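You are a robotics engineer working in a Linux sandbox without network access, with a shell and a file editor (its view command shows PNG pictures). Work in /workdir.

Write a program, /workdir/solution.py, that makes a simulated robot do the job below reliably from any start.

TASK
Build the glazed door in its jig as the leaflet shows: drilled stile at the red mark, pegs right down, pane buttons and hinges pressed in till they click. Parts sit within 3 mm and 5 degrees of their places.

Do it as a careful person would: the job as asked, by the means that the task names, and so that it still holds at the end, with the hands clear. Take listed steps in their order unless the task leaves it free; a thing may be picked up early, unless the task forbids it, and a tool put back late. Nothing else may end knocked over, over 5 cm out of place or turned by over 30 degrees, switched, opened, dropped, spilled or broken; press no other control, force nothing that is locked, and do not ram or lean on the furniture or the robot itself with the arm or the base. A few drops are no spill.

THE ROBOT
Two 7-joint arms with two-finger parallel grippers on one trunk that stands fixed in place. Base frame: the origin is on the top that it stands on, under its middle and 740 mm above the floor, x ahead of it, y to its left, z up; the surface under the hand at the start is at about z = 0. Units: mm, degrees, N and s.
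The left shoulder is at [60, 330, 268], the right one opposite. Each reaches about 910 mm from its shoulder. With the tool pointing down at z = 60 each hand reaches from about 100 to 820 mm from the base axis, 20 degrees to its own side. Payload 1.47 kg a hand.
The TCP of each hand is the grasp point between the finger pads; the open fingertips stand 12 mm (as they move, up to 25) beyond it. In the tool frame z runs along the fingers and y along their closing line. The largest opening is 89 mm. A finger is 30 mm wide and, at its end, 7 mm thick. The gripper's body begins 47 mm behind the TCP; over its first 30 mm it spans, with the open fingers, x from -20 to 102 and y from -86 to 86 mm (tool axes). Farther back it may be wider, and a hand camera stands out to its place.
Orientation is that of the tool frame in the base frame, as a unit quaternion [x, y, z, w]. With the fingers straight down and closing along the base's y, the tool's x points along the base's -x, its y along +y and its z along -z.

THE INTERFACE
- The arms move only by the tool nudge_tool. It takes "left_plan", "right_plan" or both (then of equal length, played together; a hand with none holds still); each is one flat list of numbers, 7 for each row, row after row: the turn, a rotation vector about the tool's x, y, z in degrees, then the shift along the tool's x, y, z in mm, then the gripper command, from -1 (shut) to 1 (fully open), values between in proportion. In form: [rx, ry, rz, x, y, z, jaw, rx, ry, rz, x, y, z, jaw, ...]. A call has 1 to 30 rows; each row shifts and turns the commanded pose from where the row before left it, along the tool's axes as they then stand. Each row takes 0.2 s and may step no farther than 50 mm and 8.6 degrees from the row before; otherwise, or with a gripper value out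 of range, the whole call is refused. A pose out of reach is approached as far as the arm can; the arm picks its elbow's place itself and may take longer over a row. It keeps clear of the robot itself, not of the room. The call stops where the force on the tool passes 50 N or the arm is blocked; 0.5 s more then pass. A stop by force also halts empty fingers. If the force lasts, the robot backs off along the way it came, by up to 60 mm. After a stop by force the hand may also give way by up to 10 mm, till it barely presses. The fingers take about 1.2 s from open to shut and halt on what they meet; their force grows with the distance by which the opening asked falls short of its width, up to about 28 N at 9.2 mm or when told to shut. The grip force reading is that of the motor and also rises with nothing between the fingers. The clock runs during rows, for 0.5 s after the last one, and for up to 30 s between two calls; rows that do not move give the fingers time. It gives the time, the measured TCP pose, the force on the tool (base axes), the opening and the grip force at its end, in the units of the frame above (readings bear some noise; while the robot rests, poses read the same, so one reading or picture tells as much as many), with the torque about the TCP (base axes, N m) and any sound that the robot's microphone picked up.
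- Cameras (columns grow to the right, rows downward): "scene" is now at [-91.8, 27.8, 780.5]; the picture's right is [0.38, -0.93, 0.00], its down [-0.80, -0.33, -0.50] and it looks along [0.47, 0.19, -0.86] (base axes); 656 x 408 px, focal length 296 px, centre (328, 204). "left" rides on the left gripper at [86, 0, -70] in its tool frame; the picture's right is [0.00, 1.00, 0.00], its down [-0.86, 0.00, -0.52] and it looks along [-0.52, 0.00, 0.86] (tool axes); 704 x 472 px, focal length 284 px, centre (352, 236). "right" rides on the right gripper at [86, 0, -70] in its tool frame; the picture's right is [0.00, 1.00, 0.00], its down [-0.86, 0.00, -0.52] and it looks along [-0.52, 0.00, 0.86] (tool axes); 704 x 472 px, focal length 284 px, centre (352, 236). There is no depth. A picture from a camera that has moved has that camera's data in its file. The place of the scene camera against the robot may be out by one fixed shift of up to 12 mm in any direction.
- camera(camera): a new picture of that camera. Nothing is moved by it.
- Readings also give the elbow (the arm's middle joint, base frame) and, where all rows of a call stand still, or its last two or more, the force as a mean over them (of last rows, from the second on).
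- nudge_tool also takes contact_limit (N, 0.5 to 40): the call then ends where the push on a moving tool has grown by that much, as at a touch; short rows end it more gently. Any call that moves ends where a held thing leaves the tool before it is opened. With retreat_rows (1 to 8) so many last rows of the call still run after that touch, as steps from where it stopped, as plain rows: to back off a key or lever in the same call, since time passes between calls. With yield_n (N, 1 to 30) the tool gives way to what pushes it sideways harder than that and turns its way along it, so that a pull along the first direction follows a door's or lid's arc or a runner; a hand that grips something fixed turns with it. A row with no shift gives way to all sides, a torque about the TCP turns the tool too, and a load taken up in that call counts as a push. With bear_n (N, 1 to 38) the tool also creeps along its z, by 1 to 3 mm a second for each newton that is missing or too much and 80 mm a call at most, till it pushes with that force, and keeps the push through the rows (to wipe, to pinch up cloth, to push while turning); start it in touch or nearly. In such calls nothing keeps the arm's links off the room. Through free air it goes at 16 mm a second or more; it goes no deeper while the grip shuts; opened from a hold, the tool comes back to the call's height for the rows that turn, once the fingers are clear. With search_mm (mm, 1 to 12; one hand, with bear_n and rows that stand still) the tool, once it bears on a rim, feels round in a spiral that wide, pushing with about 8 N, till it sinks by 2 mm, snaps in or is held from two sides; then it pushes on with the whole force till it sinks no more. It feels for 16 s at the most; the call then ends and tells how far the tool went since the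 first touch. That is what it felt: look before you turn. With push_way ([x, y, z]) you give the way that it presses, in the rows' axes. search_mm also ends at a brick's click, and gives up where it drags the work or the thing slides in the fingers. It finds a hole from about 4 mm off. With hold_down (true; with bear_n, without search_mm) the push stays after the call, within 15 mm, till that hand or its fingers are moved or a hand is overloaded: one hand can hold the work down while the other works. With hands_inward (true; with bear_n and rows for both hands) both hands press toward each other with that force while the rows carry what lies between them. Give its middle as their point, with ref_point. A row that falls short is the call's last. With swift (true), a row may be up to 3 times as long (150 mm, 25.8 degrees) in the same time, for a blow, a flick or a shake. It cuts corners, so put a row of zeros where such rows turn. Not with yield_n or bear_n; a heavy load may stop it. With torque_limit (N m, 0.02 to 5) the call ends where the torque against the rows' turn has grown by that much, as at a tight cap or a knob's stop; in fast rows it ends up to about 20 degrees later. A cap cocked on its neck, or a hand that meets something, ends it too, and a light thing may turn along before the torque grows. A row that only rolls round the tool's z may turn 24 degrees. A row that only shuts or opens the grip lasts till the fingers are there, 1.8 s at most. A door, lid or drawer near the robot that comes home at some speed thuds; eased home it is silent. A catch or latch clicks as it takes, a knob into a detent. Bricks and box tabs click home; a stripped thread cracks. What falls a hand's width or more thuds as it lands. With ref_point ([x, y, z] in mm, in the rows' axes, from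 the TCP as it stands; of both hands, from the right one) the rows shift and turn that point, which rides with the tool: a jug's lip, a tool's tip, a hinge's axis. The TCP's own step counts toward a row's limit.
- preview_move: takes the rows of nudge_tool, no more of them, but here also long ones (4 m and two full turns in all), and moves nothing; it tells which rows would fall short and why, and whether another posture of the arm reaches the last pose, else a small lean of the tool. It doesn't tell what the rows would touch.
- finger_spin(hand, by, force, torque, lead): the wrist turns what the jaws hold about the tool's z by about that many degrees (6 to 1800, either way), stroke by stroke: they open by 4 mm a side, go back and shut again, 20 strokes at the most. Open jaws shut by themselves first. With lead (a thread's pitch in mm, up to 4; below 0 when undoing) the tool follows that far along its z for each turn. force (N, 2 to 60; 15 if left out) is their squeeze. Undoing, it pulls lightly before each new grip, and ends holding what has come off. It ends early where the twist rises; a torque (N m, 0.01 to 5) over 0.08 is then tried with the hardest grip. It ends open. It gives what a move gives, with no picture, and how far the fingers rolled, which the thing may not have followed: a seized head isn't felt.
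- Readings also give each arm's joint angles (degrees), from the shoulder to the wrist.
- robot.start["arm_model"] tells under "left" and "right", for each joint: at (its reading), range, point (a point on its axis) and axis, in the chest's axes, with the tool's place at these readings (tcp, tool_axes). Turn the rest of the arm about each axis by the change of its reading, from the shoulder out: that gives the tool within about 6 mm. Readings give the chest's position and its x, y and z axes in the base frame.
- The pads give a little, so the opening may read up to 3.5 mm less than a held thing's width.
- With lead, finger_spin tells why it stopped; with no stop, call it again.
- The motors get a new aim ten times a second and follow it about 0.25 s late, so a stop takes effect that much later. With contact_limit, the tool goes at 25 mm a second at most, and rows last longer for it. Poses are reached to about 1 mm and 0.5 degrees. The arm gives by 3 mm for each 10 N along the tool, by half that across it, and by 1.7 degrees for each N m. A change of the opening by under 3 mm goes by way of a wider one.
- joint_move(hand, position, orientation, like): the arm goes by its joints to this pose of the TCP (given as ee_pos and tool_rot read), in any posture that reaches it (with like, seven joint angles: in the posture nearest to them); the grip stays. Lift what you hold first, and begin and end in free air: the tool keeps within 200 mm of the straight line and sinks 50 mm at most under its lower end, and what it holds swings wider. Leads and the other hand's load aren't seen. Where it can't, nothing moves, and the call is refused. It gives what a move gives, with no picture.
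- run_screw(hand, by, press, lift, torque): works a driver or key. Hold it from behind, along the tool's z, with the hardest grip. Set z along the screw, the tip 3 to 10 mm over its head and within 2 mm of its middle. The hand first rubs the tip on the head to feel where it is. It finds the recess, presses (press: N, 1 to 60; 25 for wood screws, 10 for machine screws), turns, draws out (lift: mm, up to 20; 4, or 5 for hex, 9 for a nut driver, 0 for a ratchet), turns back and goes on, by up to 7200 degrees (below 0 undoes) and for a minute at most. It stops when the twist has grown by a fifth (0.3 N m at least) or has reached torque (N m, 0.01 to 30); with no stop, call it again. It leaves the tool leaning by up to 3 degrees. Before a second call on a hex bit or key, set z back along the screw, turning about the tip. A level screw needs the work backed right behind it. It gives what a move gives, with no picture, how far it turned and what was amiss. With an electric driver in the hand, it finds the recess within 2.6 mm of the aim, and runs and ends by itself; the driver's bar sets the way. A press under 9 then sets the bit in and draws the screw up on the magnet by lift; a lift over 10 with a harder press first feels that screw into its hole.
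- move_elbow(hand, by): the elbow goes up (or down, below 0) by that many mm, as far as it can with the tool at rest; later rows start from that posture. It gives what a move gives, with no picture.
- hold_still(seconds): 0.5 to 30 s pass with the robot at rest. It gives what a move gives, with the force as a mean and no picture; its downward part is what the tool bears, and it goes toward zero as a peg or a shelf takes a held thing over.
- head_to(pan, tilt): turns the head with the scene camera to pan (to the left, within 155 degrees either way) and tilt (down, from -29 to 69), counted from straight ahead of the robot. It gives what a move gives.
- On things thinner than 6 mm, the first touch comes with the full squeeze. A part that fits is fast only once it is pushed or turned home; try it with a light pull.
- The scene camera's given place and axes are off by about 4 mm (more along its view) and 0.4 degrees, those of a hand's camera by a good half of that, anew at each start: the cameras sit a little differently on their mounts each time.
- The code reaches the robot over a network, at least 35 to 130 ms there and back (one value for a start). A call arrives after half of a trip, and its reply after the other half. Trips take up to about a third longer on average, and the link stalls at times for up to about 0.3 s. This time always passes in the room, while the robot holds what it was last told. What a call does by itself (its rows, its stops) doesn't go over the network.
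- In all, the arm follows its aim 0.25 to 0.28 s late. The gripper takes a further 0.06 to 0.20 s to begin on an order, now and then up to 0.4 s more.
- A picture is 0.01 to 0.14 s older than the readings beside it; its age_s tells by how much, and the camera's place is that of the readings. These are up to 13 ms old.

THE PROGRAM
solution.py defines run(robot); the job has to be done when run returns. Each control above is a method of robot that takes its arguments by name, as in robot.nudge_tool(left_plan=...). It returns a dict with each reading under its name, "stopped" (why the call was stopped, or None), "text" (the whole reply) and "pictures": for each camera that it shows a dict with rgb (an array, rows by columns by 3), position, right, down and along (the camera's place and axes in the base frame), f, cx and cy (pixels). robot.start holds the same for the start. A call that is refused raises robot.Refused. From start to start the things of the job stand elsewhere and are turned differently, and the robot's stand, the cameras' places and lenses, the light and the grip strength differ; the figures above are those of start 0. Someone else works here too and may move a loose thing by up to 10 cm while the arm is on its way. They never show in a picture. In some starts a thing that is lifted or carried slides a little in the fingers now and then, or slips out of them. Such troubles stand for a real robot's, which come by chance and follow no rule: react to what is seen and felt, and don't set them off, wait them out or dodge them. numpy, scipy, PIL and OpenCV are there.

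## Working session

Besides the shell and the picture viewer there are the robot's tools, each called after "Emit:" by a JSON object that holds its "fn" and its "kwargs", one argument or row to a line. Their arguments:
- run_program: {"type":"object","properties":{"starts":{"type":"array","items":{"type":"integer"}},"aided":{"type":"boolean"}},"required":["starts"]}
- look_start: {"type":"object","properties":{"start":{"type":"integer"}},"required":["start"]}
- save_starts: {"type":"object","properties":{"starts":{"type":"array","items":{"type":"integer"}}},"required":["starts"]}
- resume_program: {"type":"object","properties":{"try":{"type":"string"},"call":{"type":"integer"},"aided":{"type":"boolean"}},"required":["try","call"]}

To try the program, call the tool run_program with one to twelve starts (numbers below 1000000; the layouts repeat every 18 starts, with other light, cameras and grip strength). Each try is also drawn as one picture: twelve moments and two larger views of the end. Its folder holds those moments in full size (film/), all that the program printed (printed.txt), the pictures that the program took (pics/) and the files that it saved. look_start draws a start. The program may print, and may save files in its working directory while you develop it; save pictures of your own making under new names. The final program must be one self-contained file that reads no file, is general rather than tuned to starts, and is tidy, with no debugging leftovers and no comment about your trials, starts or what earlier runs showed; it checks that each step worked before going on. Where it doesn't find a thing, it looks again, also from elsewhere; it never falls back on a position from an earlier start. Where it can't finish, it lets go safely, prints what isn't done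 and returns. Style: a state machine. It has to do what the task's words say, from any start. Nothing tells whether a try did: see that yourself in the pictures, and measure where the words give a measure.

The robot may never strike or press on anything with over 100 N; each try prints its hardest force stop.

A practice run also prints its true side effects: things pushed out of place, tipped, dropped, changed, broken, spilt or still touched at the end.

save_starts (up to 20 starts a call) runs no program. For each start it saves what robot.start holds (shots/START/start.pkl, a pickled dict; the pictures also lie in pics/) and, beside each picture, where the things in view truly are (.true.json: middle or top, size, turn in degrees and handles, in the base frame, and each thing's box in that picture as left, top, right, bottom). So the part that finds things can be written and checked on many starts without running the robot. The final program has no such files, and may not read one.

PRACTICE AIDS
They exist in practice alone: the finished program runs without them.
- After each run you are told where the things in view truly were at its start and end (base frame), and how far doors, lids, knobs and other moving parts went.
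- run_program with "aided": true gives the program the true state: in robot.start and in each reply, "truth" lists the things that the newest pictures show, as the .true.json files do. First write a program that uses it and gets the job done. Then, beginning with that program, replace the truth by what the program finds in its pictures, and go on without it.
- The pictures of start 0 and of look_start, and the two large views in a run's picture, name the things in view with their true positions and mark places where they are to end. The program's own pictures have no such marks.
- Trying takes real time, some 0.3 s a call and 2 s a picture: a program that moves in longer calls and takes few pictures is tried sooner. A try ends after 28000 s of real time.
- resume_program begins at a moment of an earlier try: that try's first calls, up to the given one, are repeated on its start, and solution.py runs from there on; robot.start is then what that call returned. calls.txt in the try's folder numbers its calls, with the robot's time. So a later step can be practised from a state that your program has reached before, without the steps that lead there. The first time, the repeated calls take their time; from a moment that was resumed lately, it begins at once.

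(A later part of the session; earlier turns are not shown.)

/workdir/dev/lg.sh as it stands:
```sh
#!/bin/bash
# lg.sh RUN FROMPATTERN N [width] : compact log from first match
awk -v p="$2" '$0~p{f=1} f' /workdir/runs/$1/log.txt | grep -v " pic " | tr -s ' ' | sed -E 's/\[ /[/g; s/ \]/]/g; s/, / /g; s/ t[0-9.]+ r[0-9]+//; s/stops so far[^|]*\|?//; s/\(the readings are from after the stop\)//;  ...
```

```bash
cd /workdir && cat src/g_planning.py src/f_cell.py
```

```text
from f_cell import *
# --------------------------------------------------------------------------- choosing a grasp

HOVER = 62.0
RELEASE = 7.0
DROP_ASIDE = 8.0
FINGERTIPS = sorted(grasps([(0, 0, 0)], 0, (0, 10, 20), yaws=(0,)), key=lambda grasp: grasp.cost)


def way_out(tool):
    """The steepest way up that keeps a thing midway between the fingers."""
    return unit(UP - tool[2, 1] * tool[:3, 1])


class Stance:
    """How an arm holds a part in one place: the part's pose, the tool's, and the posture above."""

    def __init__(self, place, tool, joints, opening, cost):
        self.place, self.tool, self.joints, self.opening, self.cost = place, tool, joints, opening, cost

    @property
    def hover(self):
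        return pose(HOVER * way_out(self.tool)) @ self.tool


def slant_cost(tool):
    lean, roll = acos(-tool[2, 2]), abs(tool[2, 1])
    return (lean / 40) ** 2 + 3 * roll ** 2 if lean < 68 and roll < 0.8 else np.inf


def finger_room(space, tool, width, slack, overlap):
    """The least room that the fingers have while they come down on a part and shut."""
    fingers = apply(tool, np.vstack([finger_points(width), finger_points(width + slack)]))
    return space.distances(fingers + (overlap + np.array([0, 10, 25, 45]))[:, None, None] * way_out(tool), 8).min()


def stance(space, places, grasp, slacks, overlap, near):
    """The easiest stance for a grasp on a part in any of the like poses, or None."""
    best, close = None, space.around(places[0][:3, 3], 170)
    for place in sorted(places, key=lambda place: slant_cost(place @ grasp.tool)):
        tool = place @ grasp.tool
        if slant_cost(tool) > (best.cost - 0.3 if best else 99):
            break
        rooms = ((finger_room(close, tool, grasp.width, slack, overlap), slack) for slack in slacks)
        room, slack = next((entry for entry in rooms if entry[0] > 0.8), (0, 0))
        opening = grasp.width + slack
        low = room and space.posture(tool, opening, near)
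        cost = low and low[1] + slant_cost(tool) + np.exp(-room / 2) + (slacks[0] - slack) / 20
        if low and (best is None or cost < best.cost):
            option = Stance(place, tool, None, opening, cost)
            high = space.posture(option.hover, opening, low[0], 1 / 15)
            if high and np.abs(high[0] - low[0]).max() < 35 and space.arm.may_take(raised(tool, -1.5), opening):
                best, option.joints = option, high[0]
    return best


class Plan:
    """One arm takes a part with one grasp and sets it down: in the door, or without a goal on the bench."""

    def __init__(self, arm, part, grasp, pick, put, goal, cost):
        self.arm, self.part, self.grasp, self.pick, self.put = arm, part, grasp, pick, put
        self.goal, self.cost = goal, cost


class Planner:
    """Finds the ways to bring one part to one goal."""

    def __init__(self, cell, part, goal, failed):
        self.cell, self.part, self.goal, self.failed = cell, part, goal, failed
        self.spaces = {arm: cell.space(arm, part) for arm in cell.arms}
        self.known = {}

    def stance(self, arm, grasp, place, slacks, overlap=0.0, near=None):
        key = arm, grasp, place.tobytes(), slacks
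            places = [place @ twin for twin in self.part.kind.twins]
            self.known[key] = stance(self.spaces[arm], places, grasp, slacks, overlap, near)

    def between(self, start, end, goal):
        best = None
        for grasp, arm in itertools.product(self.part.kind.grasps, self.cell.arms):
            cost = grasp.cost + 0.3 * (arm in self.cell.parked) \
                + sum(0.3 + 0.5 * (plan.grasp is grasp) for plan in self.failed if plan.arm is arm)
            if (best and cost + 0.6 > best.cost) or (grasp.rough and goal is not None):
                continue
            overlap = DROP_ASIDE if goal is None else grasp.overlap and grasp.overlap + 2
            pick = self.stance(arm, grasp, start, (18, 11, 6))
            if not pick or (best and cost + pick.cost + 0.3 > best.cost):
                continue
            put = self.stance(arm, grasp, end, (RELEASE,), overlap, pick.joints)
            if put:
                wrist_flips = (pick.joints[5] < WRIST_LOCK) != (put.joints[5] < WRIST_LOCK)
                cost += pick.cost + put.cost + 2 * wrist_flips
                if best is None or cost < best.cost:
                    best = Plan(arm, self.part, grasp, pick, put, goal, cost)
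        return best

    def resting(self, clearing, turn):
        return clearing @ pose(-UP * (self.part.kind.shape.corners @ turn[2]).min(), turn)

    def clearings(self):
        """Spots and headings for the part on free bench, those first that both arms reach with ease."""
        cell, kind = self.cell, self.part.kind
        spots = np.array([(x, y, 0.0) for x in range(120, 560, 40) for y in range(-400, 440, 40)])
        costs = sum((length(spots - arm.shoulder) - 520) ** 2 for arm in cell.arms) \
            + 8 * (190 - Space(None, cell.screens()).distances(spots + 20 * UP, 190, table=False)) ** 2
        for spot, yaw in itertools.product(spots[costs.argsort()], range(0, 360, 45)):
            place = pose(spot, rz(yaw))
            outline = apply(self.resting(place, kind.rests[0]), kind.shape.points[::8]) * (1, 1, 0)
            if on_bench(outline, cell.jig, 70).all() and all(
                    shape.distance(apply(inverse(there), outline + 10 * UP)).min() > 35
                    for shape, there in cell.things(self.part) + [(TRAY, cell.jig)]):
                yield place

    def best(self):
        """The plan straight to the goal, or else to a clearing from which the part can go there."""
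        target = self.cell.jig @ self.goal
        best = self.between(self.part.pose, target, self.goal)
        if best is None or best.cost > 7:
            for clearing in itertools.islice(self.clearings(), 0, 176, 11):
                places = [self.resting(clearing, turn) for turn in self.part.kind.rests]
                first = next(filter(None, (self.between(self.part.pose, place, None) for place in places)), None)
                second = first and self.between(places[0], target, self.goal)
                cost = second and second.cost + 0.3 * first.cost + 1.5
                if second and (best is None or cost < best.cost):
                    best, first.cost = first, cost
        return best

    def put_aside(self, arm, grasp):
        """The stance in which an arm sets the part that it holds down on a clearing, or None."""
        for turn in self.part.kind.rests:
            stances = [self.stance(arm, grasp, self.resting(clearing, turn), (RELEASE,), DROP_ASIDE)
                       for clearing in itertools.islice(self.clearings(), 0, 176, 5)]
            if any(stances):
                return min(filter(None, stances), key=lambda found: found.cost)
        return None

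    def pressing(self, arm, spot):
        """The stance in which an arm's shut fingers stand on a spot of the part, or None."""
        places = [pose(spot, rz(yaw)) for yaw in range(0, 360, 15)]
        stances = (stance(self.spaces[arm], places, grasp, (0,), 2.0, None) for grasp in FINGERTIPS)
        return next(filter(None, stances), None)
from e_arms import *
# --------------------------------------------------------------------------- both arms at the bench

NO_LOAD = np.zeros((0, 3))
PARKED = np.array([0, -45, 0, 90, 0, 135, 0.0])
LYING_HEIGHT, HEADROOM, HIGHEST_LIFT = 18.0, 10.0, 110.0
ALL_ROUND = np.arange(0, 360, 30)
STEEP, SLANTING = (-15, 0, 15, 30), (12, 25, 0, 40)


class Cell:
    """The two arms, the jig and the parts found so far; moves the arms among them."""

    def __init__(self, robot):
        self.robot = robot
        self.arms = [Arm(robot, "left"), Arm(robot, "right")]
        self.jig, self.parts, self.parked = None, [], set()

    def other(self, arm):
        return self.arms[arm is self.arms[0]]

    def walls(self):
        return [(LEAFLET, self.jig @ LEAFLET_IN_JIG), (WALL, self.jig)]

    def screens(self):
        return self.walls() + [(TRUNK, pose())]

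    def low_things(self, without=None):
        return [(JIG_BULK, self.jig)] + [(part.kind.shape, part.pose) for part in self.parts if part is not without]

    def things(self, without=None):
        return self.low_things(without) + self.screens()

    # ----- moving

    def travel(self, arm, joints, tool=None, part=None, load=NO_LOAD):
        """Bring an arm, with the part that it carries, into a posture. False if there is no way."""
        tool = arm.forward(joints)[0][0] if tool is None else tool
        other = self.other(arm)
        space = Space(arm, self.things(part) + [other.body(other.joints, 25)])
        barred = []
        while len(barred) < 10 and sum((leg[1] == joints).all() for leg in barred) < 2 + bool(part):
            way = space.route(joints, load, barred)
            if way is None:
                break
            try:
                for posture in way:
                    leg = arm.joints, posture
                    arm.swing(posture, tool if posture is way[-1] else arm.forward(posture)[0][0])
                    if arm.stopped:
                        raise Trouble(f"the {arm.side} arm was stopped on its way: {arm.stopped}")
                return True
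            except self.robot.Refused:
                barred.append(leg)
        arm.refused.append(tool)
        return False

    def lifts(self, tools, load, terrain):
        """How far tool poses have to rise for their load to pass just over everything."""
        points = carried(tools, load)
        return (np.maximum(terrain.under(points), LYING_HEIGHT) + HEADROOM - points[..., 2]).max(1)

    def glide(self, arm, end, load, terrain):
        """Carry a load low and slowly, so that a slip does little harm. False if there is no such way."""
        other = self.other(arm)
        space = Space(arm, self.walls() + [other.body(other.joints, 25)])

        def risk(tools):
            return (6 + terrain.under(carried(tools, load)).mean(1)).sum() + 3 * self.lifts(tools, load, terrain).max()

        for tools in sorted(level_ways(arm.aim, end), key=risk):
            lifts, apart = self.lifts(tools, load, terrain), np.abs(np.subtract(*np.indices([len(tools)] * 2)))
            humps = np.clip(lifts - lifts[[0, -1]].max(), 0, HEADROOM)
            tools[:, 2, 3] += (lifts + humps - 12 * np.maximum(apart - 1, 0)).max(1)
            joints = arm.follow([*tools, end]) if lifts.max() < HIGHEST_LIFT else None
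            if joints is not None and space.arm_room(joints, arm.opening).min() > 0:
                log('  predicted', joints[-2].round(), len(tools), lifts.max().round())
                reached = arm.slide(*tools, pace=30, rest=2)
                if arm.stopped:
                    raise Trouble(f"the {arm.side} arm was stopped on its way: {arm.stopped}")
                return reached
        return False

    def park(self, *arms):
        """Fold arms up above their own feet."""
        for arm in arms:
            if arm not in self.parked and self.travel(arm, PARKED):
                self.parked.add(arm)

    def take_turn(self, arm):
        self.park(self.other(arm))
        self.parked.discard(arm)

    def space(self, arm, without=None):
        """The room that an arm has while the other one is parked."""
        return Space(arm, self.things(without) + [self.other(arm).body(PARKED, 30)])

    # ----- looking

    def viewpoints(self, arm, target, distance, yaws, leans):
        """Postures, cheapest first, from which the hand camera has the target above the fingers."""
        space, found = self.space(arm), []
        sight = apply(MOUNT, distance * unit(np.array([0, -0.25, 1])))
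        for yaw, lean in itertools.product(yaws, leans):
            tool = pose(target, pointing(yaw, lean)) @ pose(-sight)
            posture = space.posture(tool, WIDE)
            if posture and space.distances(apply(tool, finger_points(WIDE)), 20).min() > 15 and not any(
                    shape.hides(apply(inverse(place), [target + 10 * UP]), (inverse(place) @ tool @ MOUNT)[:3, 3])
                    for shape, place in self.screens()):
                found.append((posture[1] + abs(lean - leans[0]) / 40, posture[0]))
        return sorted(found, key=lambda entry: entry[0])

    def aim_camera(self, target, distance, arms=None, yaws=ALL_ROUND, leans=STEEP):
        """Point one of the hand cameras at the target; gives that arm, or None."""
        choices = [(cost + 0.6 * (arm in self.parked), arm, joints) for arm in arms or self.arms
                   for cost, joints in self.viewpoints(arm, target, distance, yaws, leans)[:3]]
        for _, arm, joints in sorted(choices, key=lambda choice: choice[0]):
            self.take_turn(arm)
            if self.travel(arm, joints):
                return arm
        return None

    def search(self, arm):
        """Take a picture with an arm's camera, to look for parts in it."""
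        other = self.other(arm)
        return Search(arm.look(), self.jig, self.screens() + [other.body(other.joints, 0)])

    def look_at(self, target, distance, yaws=ALL_ROUND, leans=STEEP):
        arm = self.aim_camera(target, distance, None, yaws, leans)
        return arm and self.search(arm)

    def look_twice(self, target, distance):
        """Up to two searches of the same spot, from well apart."""
        first = self.look_at(target, distance, leans=SLANTING)
        second = first and self.look_at(
            target, distance, yaw_of(first.view.tool) + np.arange(-100, 101, 20), SLANTING)
        return [search for search in (first, second or self.look_at(target, distance)) if search]

    def calibrate(self, arm, first):
        """Find how the arm's camera really sits, from pictures of the jig from all sides."""
        pictures = []
        for yaw, distance, leans in ((0, 250, STEEP), (90, 175, SLANTING), (180, 210, STEEP),
                                     (270, 175, SLANTING), (45, 320, STEEP), (315, 320, STEEP)):
            away = self.jig[:3, 3] - arm.shoulder
            yaws = atan(away[1], away[0]) + arm.mirror[0] * (yaw + np.array([25, 45, 65]))
            if len(pictures) < 4 and self.aim_camera(apply(self.jig, (0, 0, BED)), distance, [arm], yaws, leans):
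                pictures.append(self.robot.camera(camera=arm.side)["pictures"][arm.side])
                arm.view_of(pictures[-1])
        pictures.append(self.robot.start["pictures"][arm.side])
        views = [View(picture, pose(arm.offset) @ reported_pose(picture) @ inverse(MOUNT))
                 for picture in pictures]
        arm.mount, jig = gauge(views, self.jig, first)
        log('GAUGE', arm.side, P(jig.pose), jig.score, (arm.mount - MOUNT)[:3, 3])
        if jig.score < JIG_SCORE:
            raise Trouble(f"the {arm.side} camera's views of the jig don't agree")
        if first:
            self.jig = raised(jig.pose, -jig.pose[2, 3])

    # ----- keeping track of the parts

    def missing(self):
        return [kind for kind in STEPS if sum(part.kind is kind for part in self.parts) < len(kind.goals)]

    def survey(self, around, distance, tumbled):
        """Look over the bench, outward from a point, until no part is missing."""
        kinds, known, sightings = self.missing(), list(self.parts), []
        grid = np.meshgrid(np.arange(BENCH[0] + 60, BENCH[1], 40), np.arange(BENCH[2] + 20, BENCH[3], 40), 10)
        unseen = apply(self.jig, np.stack(grid, -1).reshape(-1, 3))
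        unseen = unseen[Space(None, self.screens()).distances(unseen) > 9]
        while len(unseen) > 3 and self.missing():
            crowds = np.exp(-(length(unseen[:, None] - unseen) / (0.45 * distance)) ** 2)
            hand = min(self.arms, key=lambda arm: arm in self.parked).shoulder
            best = (crowds @ np.exp(-length(unseen - around) / 300 - length(unseen - hand) / 500)).argmax()
            search, done = self.look_at(unseen[best], distance), crowds[best] > 0.8
            if search:
                sightings += search.find(kinds, known, tumbled)
                done |= (crowds[best] > 0.05) & np.all(
                    [search.covers(unseen + (a * 25, b * 25, 0)) for a, b in CORNERS], 0)
            unseen = unseen[~done]
            self.adopt(known, sightings, len(unseen) <= 3)
            log('SURVEY', len(unseen), [k.name for k in self.missing()])

    def adopt(self, known, sightings, last):
        """Take the surest sightings for the parts; once all seem there, inspect the doubtful ones."""
        while True:
            self.parts = list(known)
            for part in sorted(sightings, key=lambda part: -part.worth):
                if part.kind in self.missing() and not any(new.explains(part) for new in self.parts[len(known):]):
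                    self.parts.append(part)
            doubtful = [part for part in self.parts if part.worth < SURE and not self.in_rack(part)]
            if not doubtful or (self.missing() and not last):
                return
            if not self.inspect(doubtful[0]):
                sightings.remove(doubtful[0])

    def inspect(self, part):
        """Find from two close views just how a part lies. False if it isn't there."""
        return self.locate(part, self.look_twice(part.middle * (1, 1, 0.5), 180 + part.kind.shape.reach))

    def locate(self, part, searches):
        kind, others = part.kind, [other for other in self.parts if other is not part]
        views, screens = [search.view for search in searches], self.things(part)
        terrain = Terrain(self.low_things(part))
        evidence = {search: search.evidence(kind, others) for search in searches}
        dbg(views, [part], others, self.jig)

        def worth(fit):
            if any(map(Part(kind, fit.pose).overlaps, others)) or apply(fit.pose, kind.shape.corners)[:, 2].min() < -3:
                return 0.0
            colour = np.mean([search.colour(kind, fit.pose, evidence[search])[0] for search in searches])
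            return fit.score * min(1, fit.share / 0.5) + colour / 2

        guesses = [pose(depth * unit(place[:3, 3] - search.view.eye)) @ place for search in searches
                   for place in search.near(part, evidence[search], terrain) for depth in (0, -7, 7)]
        best = max((Fit(kind.shape, guess, views, FREE, (4, 2, 1), screens) for guess in guesses),
                   key=worth, default=None)
        log('INSPECT', kind.name, part.middle.round(), '%.2f' % part.worth, '->', best and (apply(best.pose, kind.shape.middle).round(1).tolist(), 'tilt %.0f %.2f %.2f' % (acos(best.pose[2, 2]), best.score, worth(best))))
        if best is None or worth(best) < 0.66:
            return False
        if acos(best.pose[2, 2]) < 3 - kind.shape.reach / 65:
            height = best.pose[2, 3] * (best.pose[2, 3] > 1.2)
            best = Fit(kind.shape, pose((*best.pose[:2, 3], height), rz(yaw_of(best.pose))), views, FLAT,
                       (2, 1), screens)
        part.pose, part.views, part.worth = best.pose, views, INSPECTED
        if kind.round:
            x, y, z = part.pose[:3, 2]
            part.pose = pose(part.pose[:3, 3], rz(atan(x, -y)) @ rx(acos(z)))
        return True

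    def in_rack(self, part):
        return part.level and any(gap(part.pose, self.jig @ home)[0] < 2.5 for home in part.kind.homes)
```

```bash
cd /workdir && sh dev/lg.sh 029_start72 "TROUBLE" 40 200
```

```text
TROUBLE the rail isn't where it was
STATE recover 127
 #128 nudge l [134.3 467.8 53.0] F [0.7 0.1 -0.6] w 64.5 
 #129 nudge l [133.0 468.4 105.6] F [0.1 -0.3 0.2] w 64.5 
STATE look_again 129
 #130 joint l [372.4 526.5 280.5] F [0.3 -0.6 -0.2] w 64.5 [-29 -45 -18 160 44 37 -15] 
 #131 joint l [166.5 487.6 200.9] F [0.6 0.7 -0.7] w 64.5 [-47 -49 -4 158 -6 82 -17] 
 #133 joint l [119.5 504.3 200.6] F [-0.6 0.6 0.1] w 64.5 [-85 -52 5 160 10 83 25] 
INSPECT rail [133. 468. 9.] 2.26 -> ([46.4 425.9 9.1] 'tilt 0 0.83 1.30')
STATE find_parts 134
STATE choose 134
 #135 joint l [153.0 329.8 562.4] F [-1.5 0.4 0.8] w 64.5 [0 -45 0 90 0 135 0] 
 #136 prev : the arm would meet the robot's body; short by 334.0 mm and 106.0 degrees; no clear posture reaches the last pose from here)
 #137 prev : the arm would meet the robot's body; short by 327.0 mm and 105.0 degrees; no clear posture reaches the last pose from here)
 #138 prev : the arm would meet the robot's body; short by 326.0 mm and 13.0 degrees; no clear posture reaches the last pose from here)
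STATE approach 138 rail left [-0. 3. 29.] lean 0 cost 1.9 
 #139 nudge l [152.7 329.9 562.6] F [-0.4 1.0 0.3] w 64.5 
 #140 joint l [222.1 564.2 90.6] F [0.8 0.3 -0.8] w 64.5 [-53 -23 -3 164 -2 38 -47] 
sight [-0.2 -0.1 0.] r[0. 0. 0.1] 2.31
 #142 nudge l [223.3 565.4 52.5] F [0.7 -0.1 0.8] w 64.5 
STATE pick 142
sight [-0.1 0.2 0.] r[0. 0. -0.] 2.27
 #144 nudge l [223.3 564.8 28.2] F [-0.5 -1.2 -0.4] w 64.5 {'contact_limit': 5} 
 #145 nudge l [223.3 564.7 28.1] F [-0.3 0.2 1.1] w 46.1 
 #146 nudge l [223.4 564.3 55.8] F [0.1 -0.5 -1.0] w 46.1 
STATE carry 146
held [-0.6 0.1 -0.5] r[-0. -0.2 0.1] 0.68 0.68
 predicted [-11. -20. 36. 164. 21. 34. 6.] 20 12.0
 #148 nudge l [330.0 225.1 69.2] F [0.4 0.0 0.1] w 46.1 [-10 -20 36 164 21 34 6] 
STATE line_up 148
held [-0.6 0.1 -0.6] r[-0.1 -0.2 0.1] 0.77 0.77
 host [0.2 -0.7] [-0.5 -0.7]
 #150 nudge l [329.8 225.5 65.6] F [0.5 0.1 -1.2] w 46.1 
STATE insert 150
held [-0.6 0.1 -0.6] r[-0.1 -0.2 0.1] 0.79 0.79
 host [0.4 -0.6] [-0.5 -0.6]
 #152 nudge l [330.7 226.9 52.4] F [0.5 0.8 -0.9] w 46.1 [-12 -16 37 165 20 29 7] {'contact_limit': 3} stopped in row 8 (left hand): the force on the tool changed by as much as was asked; the commande
short [-0.01 0.12 12.27]
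 #153 nudge l [331.5 226.3 40.1] F [-1.6 1.4 4.4] w 46.1 [-13 -12 38 165 17 26 9] {'bear_n': 4} 
shortW [0.79 -0.48 -0.03]
```

View /workdir/runs/029_start72/film.png

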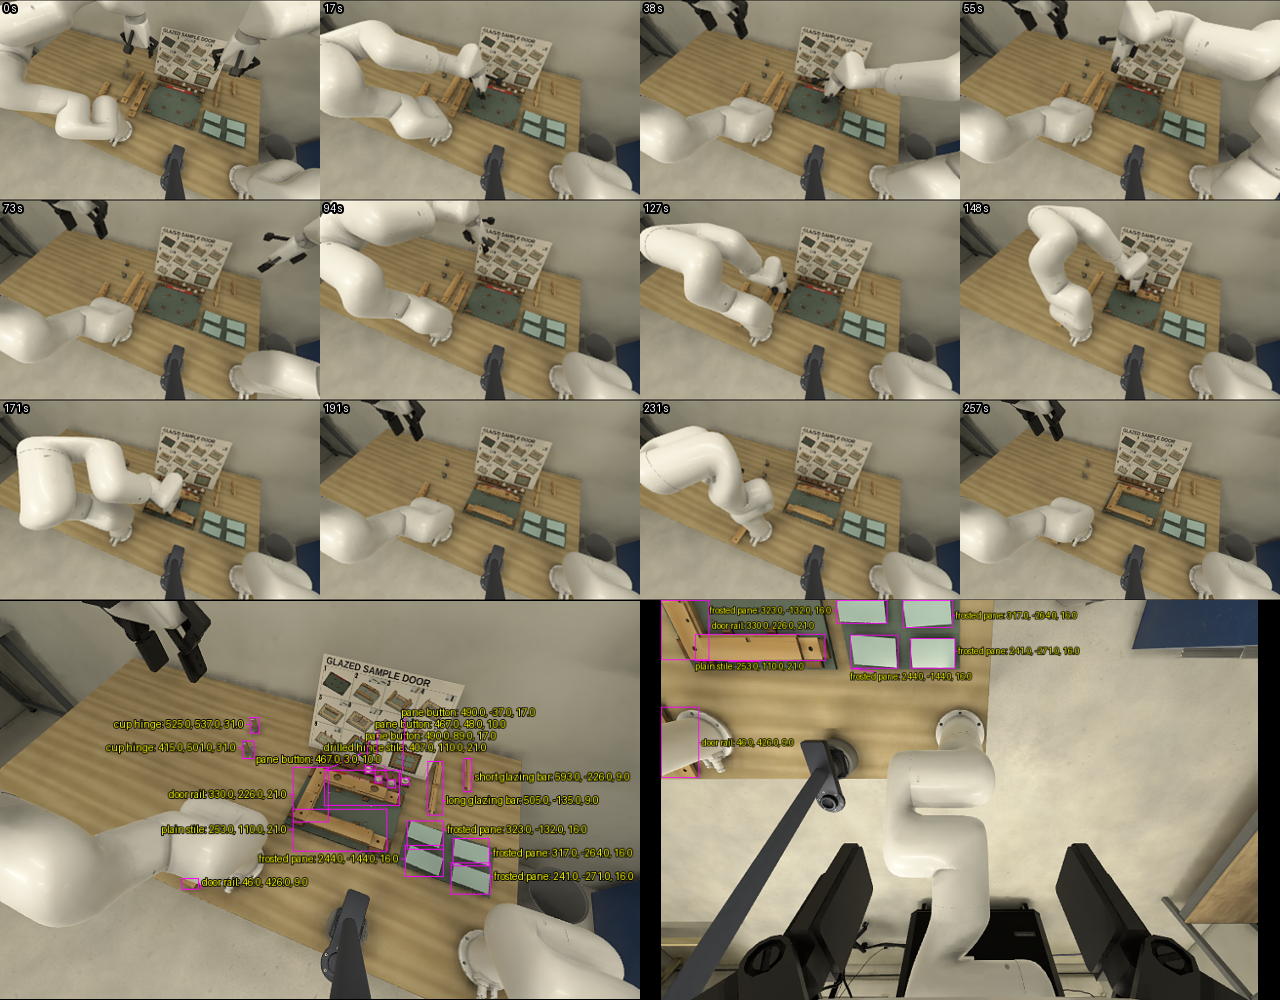

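```bash
cd /workdir && cat src/e_arms.py; sed -n '/^class Grasp/,$p' src/b_models.py
```

```text
from d_finding import *
# --------------------------------------------------------------------------- the arms

UPPER_ARM = np.array([52.5, 0, 293])
FOREARM = np.array([-77.5, 0, 342.5])
WRIST = np.array([-76, 0, 246.8])
WRIST_LOCK, LOAD_SWAY, NEAR_FOOT = -10.0, 14.0, 215.0
STILL = np.zeros((6, 2))


class Trouble(Exception):
    """A step didn't go as planned."""


class Arm:
    """One arm: its kinematics, its hand and its camera."""

    def __init__(self, robot, side):
        self.robot, self.side = robot, side
        model = robot.start["arm_model"][side]
        self.shoulder = np.array(robot.start["chest position"]) + model["point"][0]
        self.limits = np.array(model["range"]).T
        self.mirror = np.array([-1, 1, -1, 1, -1, 1, -1.0]) if side == "left" else np.ones(7)
        self.mount, self.offsets, self.asked, self.clicks, self.refused = MOUNT, [], WIDE, 0, []
        self.table = table_colour(View(robot.start["pictures"][side]))
        self.note(robot.start)
        self.aim = self.pose

    # ----- kinematics

    def forward(self, joints):
        """Tool poses, elbows and wrists for rows of joint angles."""
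        q = (np.atleast_2d(joints) * self.mirror).T
        upper = rz(q[0]) @ ry(q[1]) @ rz(q[2])
        lower = upper @ ry(q[3])
        last = lower @ rz(q[4]) @ ry(q[5])
        elbows = self.shoulder + upper @ UPPER_ARM
        wrists = elbows + lower @ FOREARM
        tools = np.tile(np.eye(4), (len(elbows), 1, 1))
        tools[:, :3, :3], tools[:, :3, 3] = last @ rz(q[6] + 180), wrists + last @ WRIST
        return tools, elbows, wrists

    def solutions(self, tool):
        """Joint angles that reach a tool pose, for many settings of the last joint."""
        q7 = np.tile(np.arange(-168, 169, 3.0), 2)
        branch = np.repeat(SIDES, len(q7) // 2)
        last = tool[:3, :3] @ rz(-q7 - 180)
        out = tool[:3, 3] - last @ WRIST - self.shoulder
        spans, out = length(out), unit(out)
        a, b = length(UPPER_ARM), length(FOREARM)
        bend = (spans ** 2 - a * a - b * b) / (2 * a * b)
        q4 = atan(UPPER_ARM[0], UPPER_ARM[2]) - atan(FOREARM[0], FOREARM[2]) + acos(bend)
        whole, seen = UPPER_ARM + ry(q4) @ FOREARM, np.einsum("nji,nj->ni", last, out)
        swing = np.cos(np.radians(q4 - atan(whole[:, 0], whole[:, 2]))) / length(seen[:, ::2])
        q6 = wrap(atan(-seen[:, 0], seen[:, 2]) + branch * acos(swing))
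        fifth = last @ ry(-q6)
        hinge = unit(np.cross(out, fifth[:, :, 2]))
        lower = np.stack([np.cross(hinge, fifth[:, :, 2]), hinge, fifth[:, :, 2]], -1)
        upper, twist = lower @ ry(-q4), lower.transpose(0, 2, 1) @ fifth
        q = np.c_[atan(upper[:, 1, 2], upper[:, 0, 2]), acos(upper[:, 2, 2]),
                  atan(upper[:, 2, 1], -upper[:, 2, 0]), q4, atan(twist[:, 1, 0], twist[:, 0, 0]), q6, q7]
        q = q[(bend < 0.975) & (np.abs(swing) < 1)]
        other = wrap(q * (1, -1, 1, 1, 1, 1, 1) + (180, 0, 180, 0, 0, 0, 0))
        q = np.vstack([q, other]) * self.mirror
        return q[((q > self.limits[0] + 3) & (q < self.limits[1] - 3)).all(1)]

    def follow(self, tools):
        """The postures by which the arm follows tool poses from where it is, or None."""
        joints, found = self.joints, []
        marks = np.vstack([150 * np.eye(3), np.zeros(3)])
        for tool in tools:
            for _ in range(4):
                places = carried(self.forward(joints + 0.01 * np.eye(8, 7))[0], marks).reshape(8, -1)
                miss = apply(tool, marks).ravel() - places[7]
                step = np.linalg.lstsq((places[:7] - places[7]).T / 0.01, miss, rcond=0.01)[0]
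                joints = np.clip(joints + np.clip(step, -8, 8), self.limits[0] + 3, self.limits[1] - 3)
            if np.abs(miss).max() > 0.5:
                return None
            found.append(joints)
        return np.array(found)

    def strain(self, joints):
        """How awkward postures are: elbow out to the side, or a joint near its limit."""
        room = np.minimum(joints - self.limits[0], self.limits[1] - joints)
        return ((joints / (250, np.inf, 70, np.inf, 110, np.inf, 400)) ** 2).sum(-1) \
            + 0.5 * np.exp(-(room - 3) / 6).sum(-1) + np.exp(-(joints[..., 3] - 45) / 25)

    def balls(self, joints, opening):
        """Middles and radii of balls that fill the arm and the hand, for rows of joint angles."""
        tools, elbows, wrists = self.forward(joints)
        hand = hand_balls(opening)
        links = [(self.shoulder + elbows) / 2, elbows]
        links += [elbows + part * (wrists - elbows) for part in (0.25, 0.5, 0.75, 1)]
        middles = np.concatenate([np.stack(links, 1), carried(tools, hand[:, :3])], 1)
        return middles, np.r_[70, 85, 70, 55, 55, 62, hand[:, 3]]

    def body(self, joints, margin):
        """The arm in a posture, as a thing (shape, pose)."""
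        middles, radii = self.balls(joints, self.opening)
        tip, axle = self.forward(joints)[0][:, :3, 3], rz(joints[0] * self.mirror[0]) @ (0, 48, 0)
        return Balls(np.vstack([middles[0], tip, self.shoulder + axle, self.shoulder - axle]),
                     np.r_[radii, 55, 55, 55] + margin), pose()

    # ----- calls to the robot

    def note(self, reply):
        def reading(name):
            return np.array(reply[f"{self.side}_{name}"], float)

        self.pose = pose(reading("ee_pos"), Rotation.from_quat(reading("tool_rot")).as_matrix())
        self.joints, self.force = reading("joint angles"), reading("ft_force")
        self.opening = float(reading("grip_width"))
        self.stopped = reply["stopped"]
        self.listen(reply)

    def listen(self, reply):
        heard = reply["text"].partition("heard:")[2].partition("\n")[0]
        self.clicks += "snap" in heard or "click" in heard
        return reply

    def may_take(self, tool, opening):
        """False if the robot finds a tool pose too near the foot of an arm."""
        way = way_to_foot(tool[:3, 3])
        if length(way) > NEAR_FOOT:
            return True
        step = inverse(self.aim) @ pose(4 * unit(way)) @ tool
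        row = np.r_[vector_of(step), step[:3, 3], 2 * min(opening, WIDE) / WIDE - 1].tolist()
        return "no clear posture" not in self.robot.preview_move(**{f"{self.side}_plan": row})["text"]

    def swing(self, joints, tool):
        """Go by the joints to a tool pose."""
        self.note(self.robot.joint_move(
            hand=self.side, position=tool[:3, 3].tolist(), like=joints.tolist(),
            orientation=Rotation.from_matrix(tool[:3, :3]).as_quat().tolist()))
        self.aim = self.pose if self.stopped else tool

    def play(self, rows, **options):
        jaw = 2 * self.asked / WIDE - 1
        plan = [float(value) for row in rows for value in (*row, jaw)]
        self.note(self.robot.nudge_tool(**{f"{self.side}_plan": plan}, **options))

    def slide(self, *targets, pace=15.0, rest=0, **options):
        """Go in straight lines through tool poses, pace mm a row. True if it got there."""
        rows, here = [], self.aim
        for target in targets:
            start, (distance, angle) = here, gap(here, target)
            count = int(max(distance / pace, angle / 6)) + 1
            for k in range(1, count + 1):
                there = partway(start, target, k / count)
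                step, here = inverse(here) @ there, there
                rows.append(np.r_[vector_of(step), step[:3, 3]])
        rows += [np.zeros(6)] * rest
        for first in range(0, len(rows), 30):
            self.play(rows[first:first + 30], **options)
            if self.stopped:
                break
        reached = not self.stopped and max(gap(self.pose, here)) < 4
        self.aim = here if reached else self.pose
        return reached

    def bear(self, force, path=STILL, **options):
        """Press straight down, while the tool follows a level path of offsets."""
        steps = np.diff(path, axis=0, prepend=0) @ self.aim[:2, :3]
        self.play(np.c_[0 * steps, steps], bear_n=force, push_way=(-self.aim[2, :3]).tolist(), **options)
        self.aim = self.pose

    def grip(self, opening):
        self.asked = float(np.clip(opening, 0, WIDE))
        self.play([np.zeros(6)])

    @property
    def holds(self):
        return self.opening > self.asked + 3

    def view_of(self, picture):
        """The camera's given place is steadier than the tool's, but shifted against it."""
        tool = reported_pose(picture) @ inverse(MOUNT)
        self.offsets.append(self.pose[:3, 3] - tool[:3, 3])
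        return View(picture, pose(self.offset) @ tool, self.mount, self.opening, self.table)

    @property
    def offset(self):
        return np.median(self.offsets, 0)

    def look(self):
        return self.view_of(self.listen(self.robot.camera(camera=self.side))["pictures"][self.side])


def way_to_foot(point):
    """The level way from a point to the nearer arm's foot."""
    return min((np.r_[foot - point[:2], 0] for foot in ARM_FEET), key=length)


def carried(tools, points):
    """Points of the tool frame, at each of several tool poses."""
    return points @ tools[:, :3, :3].transpose(0, 2, 1) + tools[:, None, :3, 3]


def level_ways(start, end):
    """Rows of tool poses from one to above another: straight or in a bow, turning either way, early or late."""
    turn, shift = end[:3, :3] @ start[:3, :3].T, (end - start)[:3, 3] * (1, 1, 0)
    yaw = wrap(2 * atan(*Rotation.from_matrix(turn).as_quat()[2:]))
    tilt = vector_of(rz(-yaw) @ turn)
    for spin, bow, (first, last) in itertools.product(
            (yaw, yaw - np.copysign(360, yaw)), (0, 60, -60, 130, -130, 220, -220), ((0, 1), (0, 0.6), (0.4, 1))):
        count = max(np.hypot(length(shift), 3 * bow) / 20, (abs(spin) + length(tilt)) / (last - first) / 5.9)
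        part = np.linspace(0, 1, int(count) + 3)[:, None]
        turned = np.clip((part - first) / (last - first), 0, 1)
        tools = np.tile(start, (len(part), 1, 1))
        tools[:, :3, 3] += part * shift + np.sin(np.pi * part) * bow * unit(np.cross(UP, shift))
        tools[:, :3, :3] = rz(spin * turned[:, 0]) @ turn_of(turned * tilt) @ start[:3, :3]
        yield tools


def pointing(yaw, lean=0.0):
    """The tool's turn with the fingers down, leaning toward yaw, and the camera behind them."""
    return rz(yaw) @ ry(180 - lean)


class Space:
    """The free room for one arm among things (shape, pose)."""

    def __init__(self, arm, things):
        self.arm = arm
        self.things = [(shape, inverse(place)) for shape, place in things]

    def around(self, point, radius):
        """The same room with only the things near a point."""
        return Space(self.arm, [(shape, inverse(into)) for shape, into in self.things
                                if shape.distance(apply(into, [point]))[0] < radius])

    def distances(self, points, limit=130.0, table=True):
        """How far each point is from the nearest thing or the table, up to the limit."""
        flat = points.reshape(-1, 3)
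        least = np.minimum(flat[:, 2], limit) if table else np.full(len(flat), float(limit))
        for shape, into in self.things:
            local = apply(into, flat)
            near = np.flatnonzero(length(local - shape.middle) < shape.reach + limit)
            if len(near):
                least[near] = np.minimum(least[near], shape.distance(local[near]))
        return least.reshape(points.shape[:-1])

    def arm_room(self, joints, opening):
        middles, radii = self.arm.balls(joints, opening)
        return (self.distances(middles[:, 1:]) - radii[1:]).min(1)

    def posture(self, tool, opening, near=None, pull=1 / 400):
        """The easiest clear joint angles for a tool pose and their cost, or None."""
        joints = self.arm.solutions(tool)
        if not len(joints) or length(tool[:3, 3] - self.arm.shoulder) < 155 \
                or any(np.less(gap(tool, refused), (12, 10)).all() for refused in self.arm.refused):
            return None
        away = np.abs(joints - (self.arm.joints if near is None else near))
        costs = self.arm.strain(joints) + away.max(1) * pull
        order = np.argsort(costs)[:24]
        room = self.arm_room(joints[order], opening)
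        costs = np.where(room > 3, costs[order] + 0.5 * np.exp(-np.maximum(room, 0) / 10), np.inf)
        return (joints[order[costs.argmin()]], costs.min()) if costs.min() < np.inf else None

    def rooms(self, joints, load):
        """For rows of joint angles: the room under what the hand carries, round it and round the arm."""
        points = carried(self.arm.forward(joints)[0], np.vstack([finger_points(self.arm.opening)[::3], load]))
        return np.c_[points[..., 2].min(1) / 5.5, self.distances(points, 20).min(1),
                     self.arm_room(joints, self.arm.opening)]

    def passable(self, start, end, load, needed):
        count = int(np.abs((end - start) * (1, 1, 1, 1, 0.7, 0.7, 0.4)).max() / 1.5) + 4
        return (self.rooms(np.linspace(start, end, count), load) > needed).all()

    def waypoints(self, start, end):
        """Postures to go by: above both ends and between them, and a lattice with the tool down."""
        arm, found = self.arm, []
        first, last = arm.forward([start, end])[0]
        for part, height in itertools.product((0, 0.33, 0.5, 0.67, 1), (130, 190, 280, 400)):
            joints = start + part * (end - start)
            tool, straight = arm.forward(joints)[0][0], partway(first, last, part)
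            above = self.posture(raised(tool, height - tool[2, 3]), arm.opening, joints, 1 / 20)
            found += [above[0]] if above else []
            others = arm.solutions(raised(straight, height - straight[2, 3]))
            others = others[arm.strain(others) < arm.strain(np.array([start, end])).max() + 0.5]
            while len(others):
                found.append(others[arm.strain(others).argmin()])
                others = others[np.abs(others - found[-1]).max(1) > 28]
        for heading, (shoulder, elbow), roll in itertools.product(
                range(-90, 106, 15), ((-60, 150), (-50, 125), (-40, 150), (-25, 120), (-15, 140), (5, 105)),
                (start[6], (start[6] + end[6]) / 2, end[6])):
            found.append([heading, shoulder, 0, elbow, 0, 180 - shoulder - elbow, roll])
        found = np.array(found, float)
        return found[(np.abs(found[:, 5] - WRIST_LOCK) > 20) | (np.abs(found[:, 4]) < 25)]

    def legs(self, nodes, sway):
        """The costs of going from each posture to each other; 0 where the tool would stray or sway too far."""
        ends, direct = self.arm.forward(nodes)[0], np.ones((len(nodes),) * 2, bool)
        for part in (0.5, 0.28):
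            a, b = np.nonzero(direct)
            tools = self.arm.forward(nodes[a] + part * (nodes[b] - nodes[a]))[0]
            straight = ends[a] + part * (ends[b] - ends[a])
            direct[a, b] = (length((tools - straight)[:, :3, 3]) < 165) \
                & (tools[:, 2, 3] > np.minimum(ends[a, 2, 3], ends[b, 2, 3]) - 38) \
                & (acos((tools[:, :3, 2] * unit(straight[:, :3, 2])).sum(1)) < sway)
        return (direct & direct.T) * (length((nodes[:, None] - nodes) * (1, 1, 1, 1, 0.5, 0.5, 0.3)) + 25)

    def route(self, end, load, barred):
        """Postures that lead to the end posture without touching anything, by none of the barred legs."""
        ends = np.array([self.arm.joints, end])
        needed = np.minimum(self.rooms(ends, load).min(0) - 1, 12)
        for detour in (False, True):
            nodes = np.vstack([ends, self.waypoints(*ends)]) if detour else ends
            nodes = nodes[(self.rooms(nodes, load) > needed).all(1)]
            costs = self.legs(nodes, LOAD_SWAY if len(load) else 180)
            for leg in barred:
                costs[np.ix_(*(np.abs(nodes - posture).max(1) < 12 for posture in leg[::-1]))] = 0
            for _ in range(2000):
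                before, path = dijkstra(costs, indices=1, return_predecessors=True)[1], [0]
                while path[-1] > 1 or len(path) == 1:
                    path.append(before[path[-1]])
                if path[-1] < 0:
                    break
                blocked = next((leg for leg in zip(path, path[1:])
                                if not self.passable(*nodes[list(leg)], load, needed)), None)
                if blocked is None:
                    return list(nodes[path[1:]])
                costs[blocked] = costs[blocked[::-1]] = 0
        return None
class Grasp:
    """The tool's pose on a part, and the part's width between the fingers.

    With an overlap, the tips meet the door that far before the part is down.
    A rough grasp only serves to move the part to a better place on the bench.
    """

    def __init__(self, tool, width, cost=0.0, overlap=0.0, rough=False):
        self.tool, self.width, self.cost, self.overlap, self.rough = tool, width, cost, overlap, rough


def grasps(spots, width, leans, corners=(13,), rolls=(0,), yaws=(0, 180), depth=0.0, cost=0.0, **options):
    """Grasps that close along the part's y with the tips at a spot, the first spot being the best.

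    Fingers that lean about the closing line hold with a corner: 13 is the lower one, below 0 the upper.
    """
    leans = sorted({side * lean for lean in leans for side in SIDES})
    back = depth - tip_of(width)
    return [Grasp(pose(spot, rz(yaw) @ rx(roll) @ ry(180 + lean)) @ pose((corner * np.sign(lean), 0, back)),
                  width, cost + (abs(lean) + length(np.subtract(spot, spots[0]))) / 25, **options)
            for spot, lean, corner, roll, yaw in itertools.product(spots, leans, corners, rolls, yaws)]


def pinches(one, other, spins=range(0, 360, 15), corners=(0, -11, 11)):
    """Rough grasps between two points of a part, from all round the line that joins them."""
    line = np.subtract(other, one)
    across = pose(one + line / 2, rz(atan(-line[0], line[1])) @ rx(90 - acos(unit(line)[2])))
    back = 3.5 - tip_of(length(line))
    return [Grasp(across @ pose(turn=ry(spin)) @ pose((corner, 0, back), rz(yaw)), length(line), 1.5, rough=True)
            for spin, corner, yaw in itertools.product(spins, corners, (0, 180))]


def frame_grasps(*shifts):
    return grasps([(x, 3, 5.5) for x in shifts], 46, (0, 15, 30)) \
        + grasps([(x, 3, 7.5) for x in (0, 35, -35)], 46, (0, 20), rolls=(-10, 0, 10), cost=1, rough=True) \
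        + pinches((0, -9, 0), (0, -9, 18), (160, 180, 200), [0]) + pinches((0, 9, 0), (0, 9, 18), (-20, 0, 20), [0])


def bar_grasps(shifts, far):
    return grasps([(x, 0, 2.7) for x in shifts], 20, (0, 15, 30, 45)) \
        + grasps([(x, 0, 7.2) for x in far], 20, (0, 15, 30), rolls=(-14, 0, 14), cost=1, rough=True) \
        + [grasp for x in (27, -27) for grasp in pinches((x, 2, 0), (x, 2, 18), (-20, 0, 20), [0])]


def pane_grasps():
    return grasps([(x, 0, 1.2) for x in (0, 26, 41)], 54, (0, 8, 16, 28), overlap=3.8) \
        + grasps([(x, 0, -2) for x in (0, 26, 46)], 54, (20, 35), cost=1, rough=True)


def peg_grasps():
    return grasps([(0, 0, 13)], 8, (0, 20), yaws=(0,), overlap=6.5) \
        + grasps([(0, 0, 21)], 8, (0, 20), yaws=(0,), cost=1) \
        + grasps([(0, 0, 23)], 8, (30,), (-11.9,), yaws=(0,), cost=1, overlap=10) \
        + grasps([(0, 0, 26)], 8, (40,), (-11.4,), yaws=(0,), cost=1, overlap=10.5) \
        + grasps([(0, 0, 17)], 8, (50, 70, 90), (-14, 0, 14), yaws=(0,), depth=1.8, cost=1, rough=True) \
        + pinches((2.4, 0, 0), (2.4, 0, 34), range(210, 331, 10), (0, -12, 12, -16, 16))


def button_grasps():
    return grasps([(x, 0, 11) for x in (0, 7, -7)], 12.6, (0,), yaws=(0,)) \
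        + grasps([(0, 0, 12.3), (4, 0, 12.3), (-4, 0, 12.3), (0, 0, 15.5)], 12.6, (15, 30, 45), yaws=(0,)) \
        + grasps([(0, 0, 9)], 24, range(0, 181, 15), (-11, -5, 5, 11), yaws=(0,), depth=3, rough=True) \
        + pinches((0, -12, 8), (0, 6.3, 20.7)) + pinches((0, 0, 0), (0, 0, 22), [0])


def hinge_grasps():
    return [grasp for width, yaws, cost in ((14, (0, 180), 0), (13, (90, 270), 1.5))
            for grasp in grasps([(6.2, 0, 36)], width, (0, 20, 40), (6,), yaws=yaws, cost=cost)
            + grasps([(6.2, 0, 38)], width, (45, 60), (-10,), yaws=yaws, cost=cost + 1)] \
        + [grasp for x, y in ((6.5, 0), (6.5, 7), (0, 7), (-6.5, 7))
           for grasp in pinches((6.2 - x, -y, 36), (6.2 + x, y, 36), range(120, 241, 10), (-10, 10))]


class Kind:
    """A sort of part: its looks, where the door needs it, and how it can lie and be held.

    anchors are its points that other parts take up, homes its places in the rack, tumbles the ways
    it may lie other than upright, rests those in which it is set down on the bench; from all of
    these it falls into the first. It clicks home under the force snap, or is pressed down with the
    force press once it has been let go.
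    """

    def __init__(self, name, shape, tone, goals, holds, symmetry=1, tumbles=(), homes=(), anchors=(),
                 rests=(rx(0), rx(42), rx(-42)), snap=0, press=0):
        self.name, self.shape, self.tone, self.anchors = name, shape, tone, anchors
        self.rests, self.snap, self.press = rests, snap, press
        self.goals = [pose(place, rz(yaw)) for *place, yaw in goals]
        self.grasps = sorted(holds, key=lambda grasp: grasp.cost)
        self.twins = [pose(turn=rz(360 * k / symmetry)) for k in range(symmetry)]
        self.round = symmetry > 2
        self.core = (shape.points[::5] + shape.middle) / 2
        self.tumbles, self.homes = list(tumbles), [pose(place) for place in homes]


ROLLED = (rx(90), rx(-90), rx(180))
DRILLED_STILE = Kind("drilled stile", stile_shape(True), "wood", [(80, 0, BED, 90)],
                     frame_grasps(0, 15, -15), tumbles=ROLLED)
PLAIN_STILE = Kind("plain stile", stile_shape(False), "wood", [(-80, 0, BED, -90)],
                   frame_grasps(0, 15, -15), tumbles=ROLLED)
RAILS = Kind("rail", rail_shape(), "wood", [(0, 120, BED, 180), (0, -120, BED, 0)],
             frame_grasps(0, 15, -15, 30, -30), tumbles=ROLLED, anchors=[(80, 0, 5), (-80, 0, 5)])
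PEGS = Kind("peg", PEG, "brown", [(a * 80, b * 120, BED, 0) for a, b in CORNERS], peg_grasps(), 24,
            [rx(90)], [(RACK_X, y, 4) for y in RACK_HOLES], anchors=[(0, 0, 14)], rests=(rx(90), rx(50)), press=16)
LONG_BAR = Kind("long bar", long_bar_shape(), "wood", [(0, 0, BED, 90)], bar_grasps((0, 25), (30, 55, 80)), 2,
                ROLLED, anchors=[(104, 0, 8), (-104, 0, 8)])
SHORT_BAR = Kind("short bar", short_bar_shape(), "wood", [(0, 0, BED, 0)], bar_grasps((32, 43, 21), (25, 45)), 2,
                 ROLLED, anchors=[(64, 0, 8), (0, 0, 5), (-64, 0, 8)])
PANES = Kind("pane", PANE, "glass", [(a * 32, b * 52, BED + 13, 90) for a, b in CORNERS], pane_grasps(), 2,
             anchors=[(47, 0, -3), (-47, 0, -3), (0, 27, -3), (0, -27, -3)], press=4)
BUTTONS = Kind("pane button", BUTTON, "pale", [(a * 32, b * 107, FACE - 8, 0) for a, b in CORNERS],
               button_grasps(), 24, [rx(tilt) for tilt in (62, 40, 90, 116, 180)],
               [(RACK_X, -y, RACK_TOP - 8) for y in RACK_HOLES], anchors=[(0, 0, 4)],
               rests=(rx(40), rx(62), rx(20), rx(116)), snap=20)
HINGES = Kind("hinge", hinge_shape(), "pale", [(83.6, b * 62, FACE - 12, 0) for b in SIDES], hinge_grasps(),
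              tumbles=[ry(92), ry(-104), ry(96) @ rz(48), ry(96) @ rz(-48), rx(110), rx(-110)],
              anchors=[(0, 0, 4)], rests=(rx(0), ry(-104), ry(92)), snap=25)
PEGS.twins += [twin @ pose((0, 0, 34), rx(180)) for twin in PEGS.twins]
STEPS = (DRILLED_STILE, PLAIN_STILE, RAILS, PEGS, LONG_BAR, SHORT_BAR, PANES, BUTTONS, HINGES)
SURE, INSPECTED = 1.75, 3.0


class Part:
    """A part that has been seen, with its goal and its nominal pose there once it is built in."""

    def __init__(self, kind, place, worth=0.0, views=()):
        self.kind, self.pose, self.goal, self.nominal = kind, place, None, None
        self.worth, self.views = worth, list(views)

    @property
    def middle(self):
        return apply(self.pose, self.kind.shape.middle)

    @property
    def level(self):
        return self.pose[2, 2] > 0.9995

    def overlaps(self, other):
        """Whether both would fill the same room."""
        core = apply(inverse(other.pose) @ self.pose, self.kind.core)
        return (other.kind.shape.distance(core) < -0.5).mean() > 0.15 + 0.5 * (other.kind is not self.kind)

    def explains(self, other):
        """Whether what was taken for the other part is really this one."""
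        eye, into = other.views[-1].eye, inverse(self.pose)
        core = apply(other.pose, other.kind.core)
        return self.kind.shape.hides(apply(into, core + 30 * unit(core - eye)), apply(into, eye), 1).mean() > 0.5
```

```bash
cd /workdir && grep -n "approach.*long bar" runs/029_start75/log.txt; sh dev/lg.sh 029_start75 "approach.*long bar" 75 150 | grep -v "^ #.*joint" | sed -n '9,70p'
```

```text
583:STATE approach 337 long bar right [-0.  0. 28.] lean 0 cost 1.3 
 #345 nudge r [357.9 -265.7 55.6] F [-0.4 -0.4 -0.2] w 20.0 
STATE carry 345
held [0. 0.1 0.7] r[-0.1 -0.2 -0.] 0.79 0.79
 predicted [37. 12. 23. 133. -8. 37. 156.] 19 13.0
 #347 nudge r [280.6 60.2 69.2] F [0.9 -0.2 -0.6] w 20.0 [36 12 24 133 -8 37 156] 
STATE line_up 347
held [0.6 0.1 0.2] r[0. 0. -0.] 0.78 0.78
 host [-0. 0.5] [0.1 0.3]
 #349 nudge r [280.9 61.7 58.7] F [0.2 0.0 -0.7] w 20.0 
STATE insert 349
held [0.6 0.1 0.2] r[0.1 0. -0.] 0.82 0.82
 host [-0. 0.5] [-0.4 0.4]
 #351 nudge r [281.0 62.0 52.4] F [0.2 0.1 0.5] w 20.0 {'contact_limit': 3} stopped in row 6 (right hand): the force on the tool changed by as much as
short [0.95 0.86 12.55]
 #352 nudge r [280.1 61.5 43.9] F [-1.0 -2.9 3.6] w 20.0 [38 16 22 132 -11 34 159] {'bear_n': 4} 
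shortW [0.05 0.36 4.05]
 #353 nudge r [279.7 60.3 38.5] F [7.0 2.7 4.4] w 20.6 {'bear_n': 10 'search_mm': 2} the right tool went since the first touch: [-0.6 -1.1 -4.7]
shortS [-0.35 -0.84 -1.35]
held [0. -0. -0.6] r[-0.1 0.7 0.9] 0.86 0.88
proud -0.3
STATE let_go 354
 #355 nudge r [279.6 60.3 38.4] F [0.5 0.0 0.2] w 26.3 
 #356 nudge r [273.3 55.7 94.9] F [0.1 -1.0 -0.5] w 26.3 
STATE check 356
RECHECK [-0.2 -0. 0.] r[0. 0. -0.7] 0.30 0.87
PLACED long bar [0.1 0.5 0.] r[0. 0. -0.7] 0.36 0.98
STATE choose 361
STATE approach 361 short bar right [32. -0. 28.] lean 0 cost 1.1 
 #362 nudge r [288.4 59.1 162.6] F [0.3 0.0 0.1] w 37.4 
sight [-0.3 0.6 0.] r[0. 0. 0.] 2.21
 #365 nudge r [501.5 -314.7 51.8] F [0.1 -0.1 0.3] w 37.4 
STATE pick 365
sight [0.5 -0.4 0.] r[0. 0. 0.1] 2.06
 #367 nudge r [501.2 -314.4 27.0] F [0.4 0.1 -0.2] w 37.4 {'contact_limit': 5} 
 #368 nudge r [501.4 -314.4 27.2] F [0.0 0.7 0.5] w 19.9 
 #369 nudge r [501.9 -315.4 55.8] F [0.7 -0.4 0.3] w 19.9 
STATE carry 369
held [0.4 0.1 -0.2] r[0.3 0.2 0.1] 0.74 0.75
 predicted [41. 14. 16. 129. -6. 38. 62.] 25 15.0
 #371 nudge r [312.4 62.0 67.4] F [0.2 1.5 -0.2] w 19.9 [40 15 17 128 -7 38 62] 
STATE line_up 371
held [0.6 0. -0.3] r[0. 0.3 0.1] 0.77 0.77
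 host [0.1 -0.3] [-0.9 0.4] [-0.3 0.5]
 #373 nudge r [311.7 60.6 57.9] F [0.8 -0.5 -0.5] w 19.9 
STATE insert 373
held [0.6 0. -0.2] r[-0. 0.1 0.] 0.76 0.76
 host [0.1 -0.5] [-1.2 0.2] [-0.4 -0.]
 #375 nudge r [311.0 60.6 54.7] F [-0.3 0.9 0.7] w 19.9 {'contact_limit': 3} stopped in row 5 (right hand): the force on the tool changed by as much a
short [-0.09 0.61 15.22]
 #376 nudge r [310.4 61.5 54.2] F [-0.3 0.0 3.4] w 19.9 [40 16 17 129 -8 35 63] {'bear_n': 4} 
shortW [-0.69 1.51 14.72]
 #377 nudge r [310.4 61.0 47.8] F [-0.4 -0.5 1.3] w 19.9 {'bear_n': 10 'search_mm': 2} the right tool went since the first touch: [0.0 -0.3 -6.8] | st
shortS [-0.69 1.01 8.32]
 #378 nudge r [310.4 61.8 47.5] F [-2.3 0.3 3.2] w 19.9 [39 18 18 129 -5 35 60] {'bear_n': 4} 
shortW [-0.69 1.81 8.02]
 #379 nudge r [312.0 59.7 42.8] F [-8.0 5.4 8.9] w 19.9 {'bear_n': 10 'search_mm': 2} the right tool went since the first touch: [1.2 -2.2 -4.7]
shortS [0.91 -0.29 3.32]
SLID [1.8 0. -1.1] r[0.1 -5.5 -0.1] 0.55 0.75
held [2.7 0. -1.5] r[0.1 -5.5 -0.1] 0.75 0.75
proud 19.1
STATE lift_again 380
 #381 nudge r [314.2 56.2 65.6] F [0.1 2.0 -1.0] w 19.9 
```

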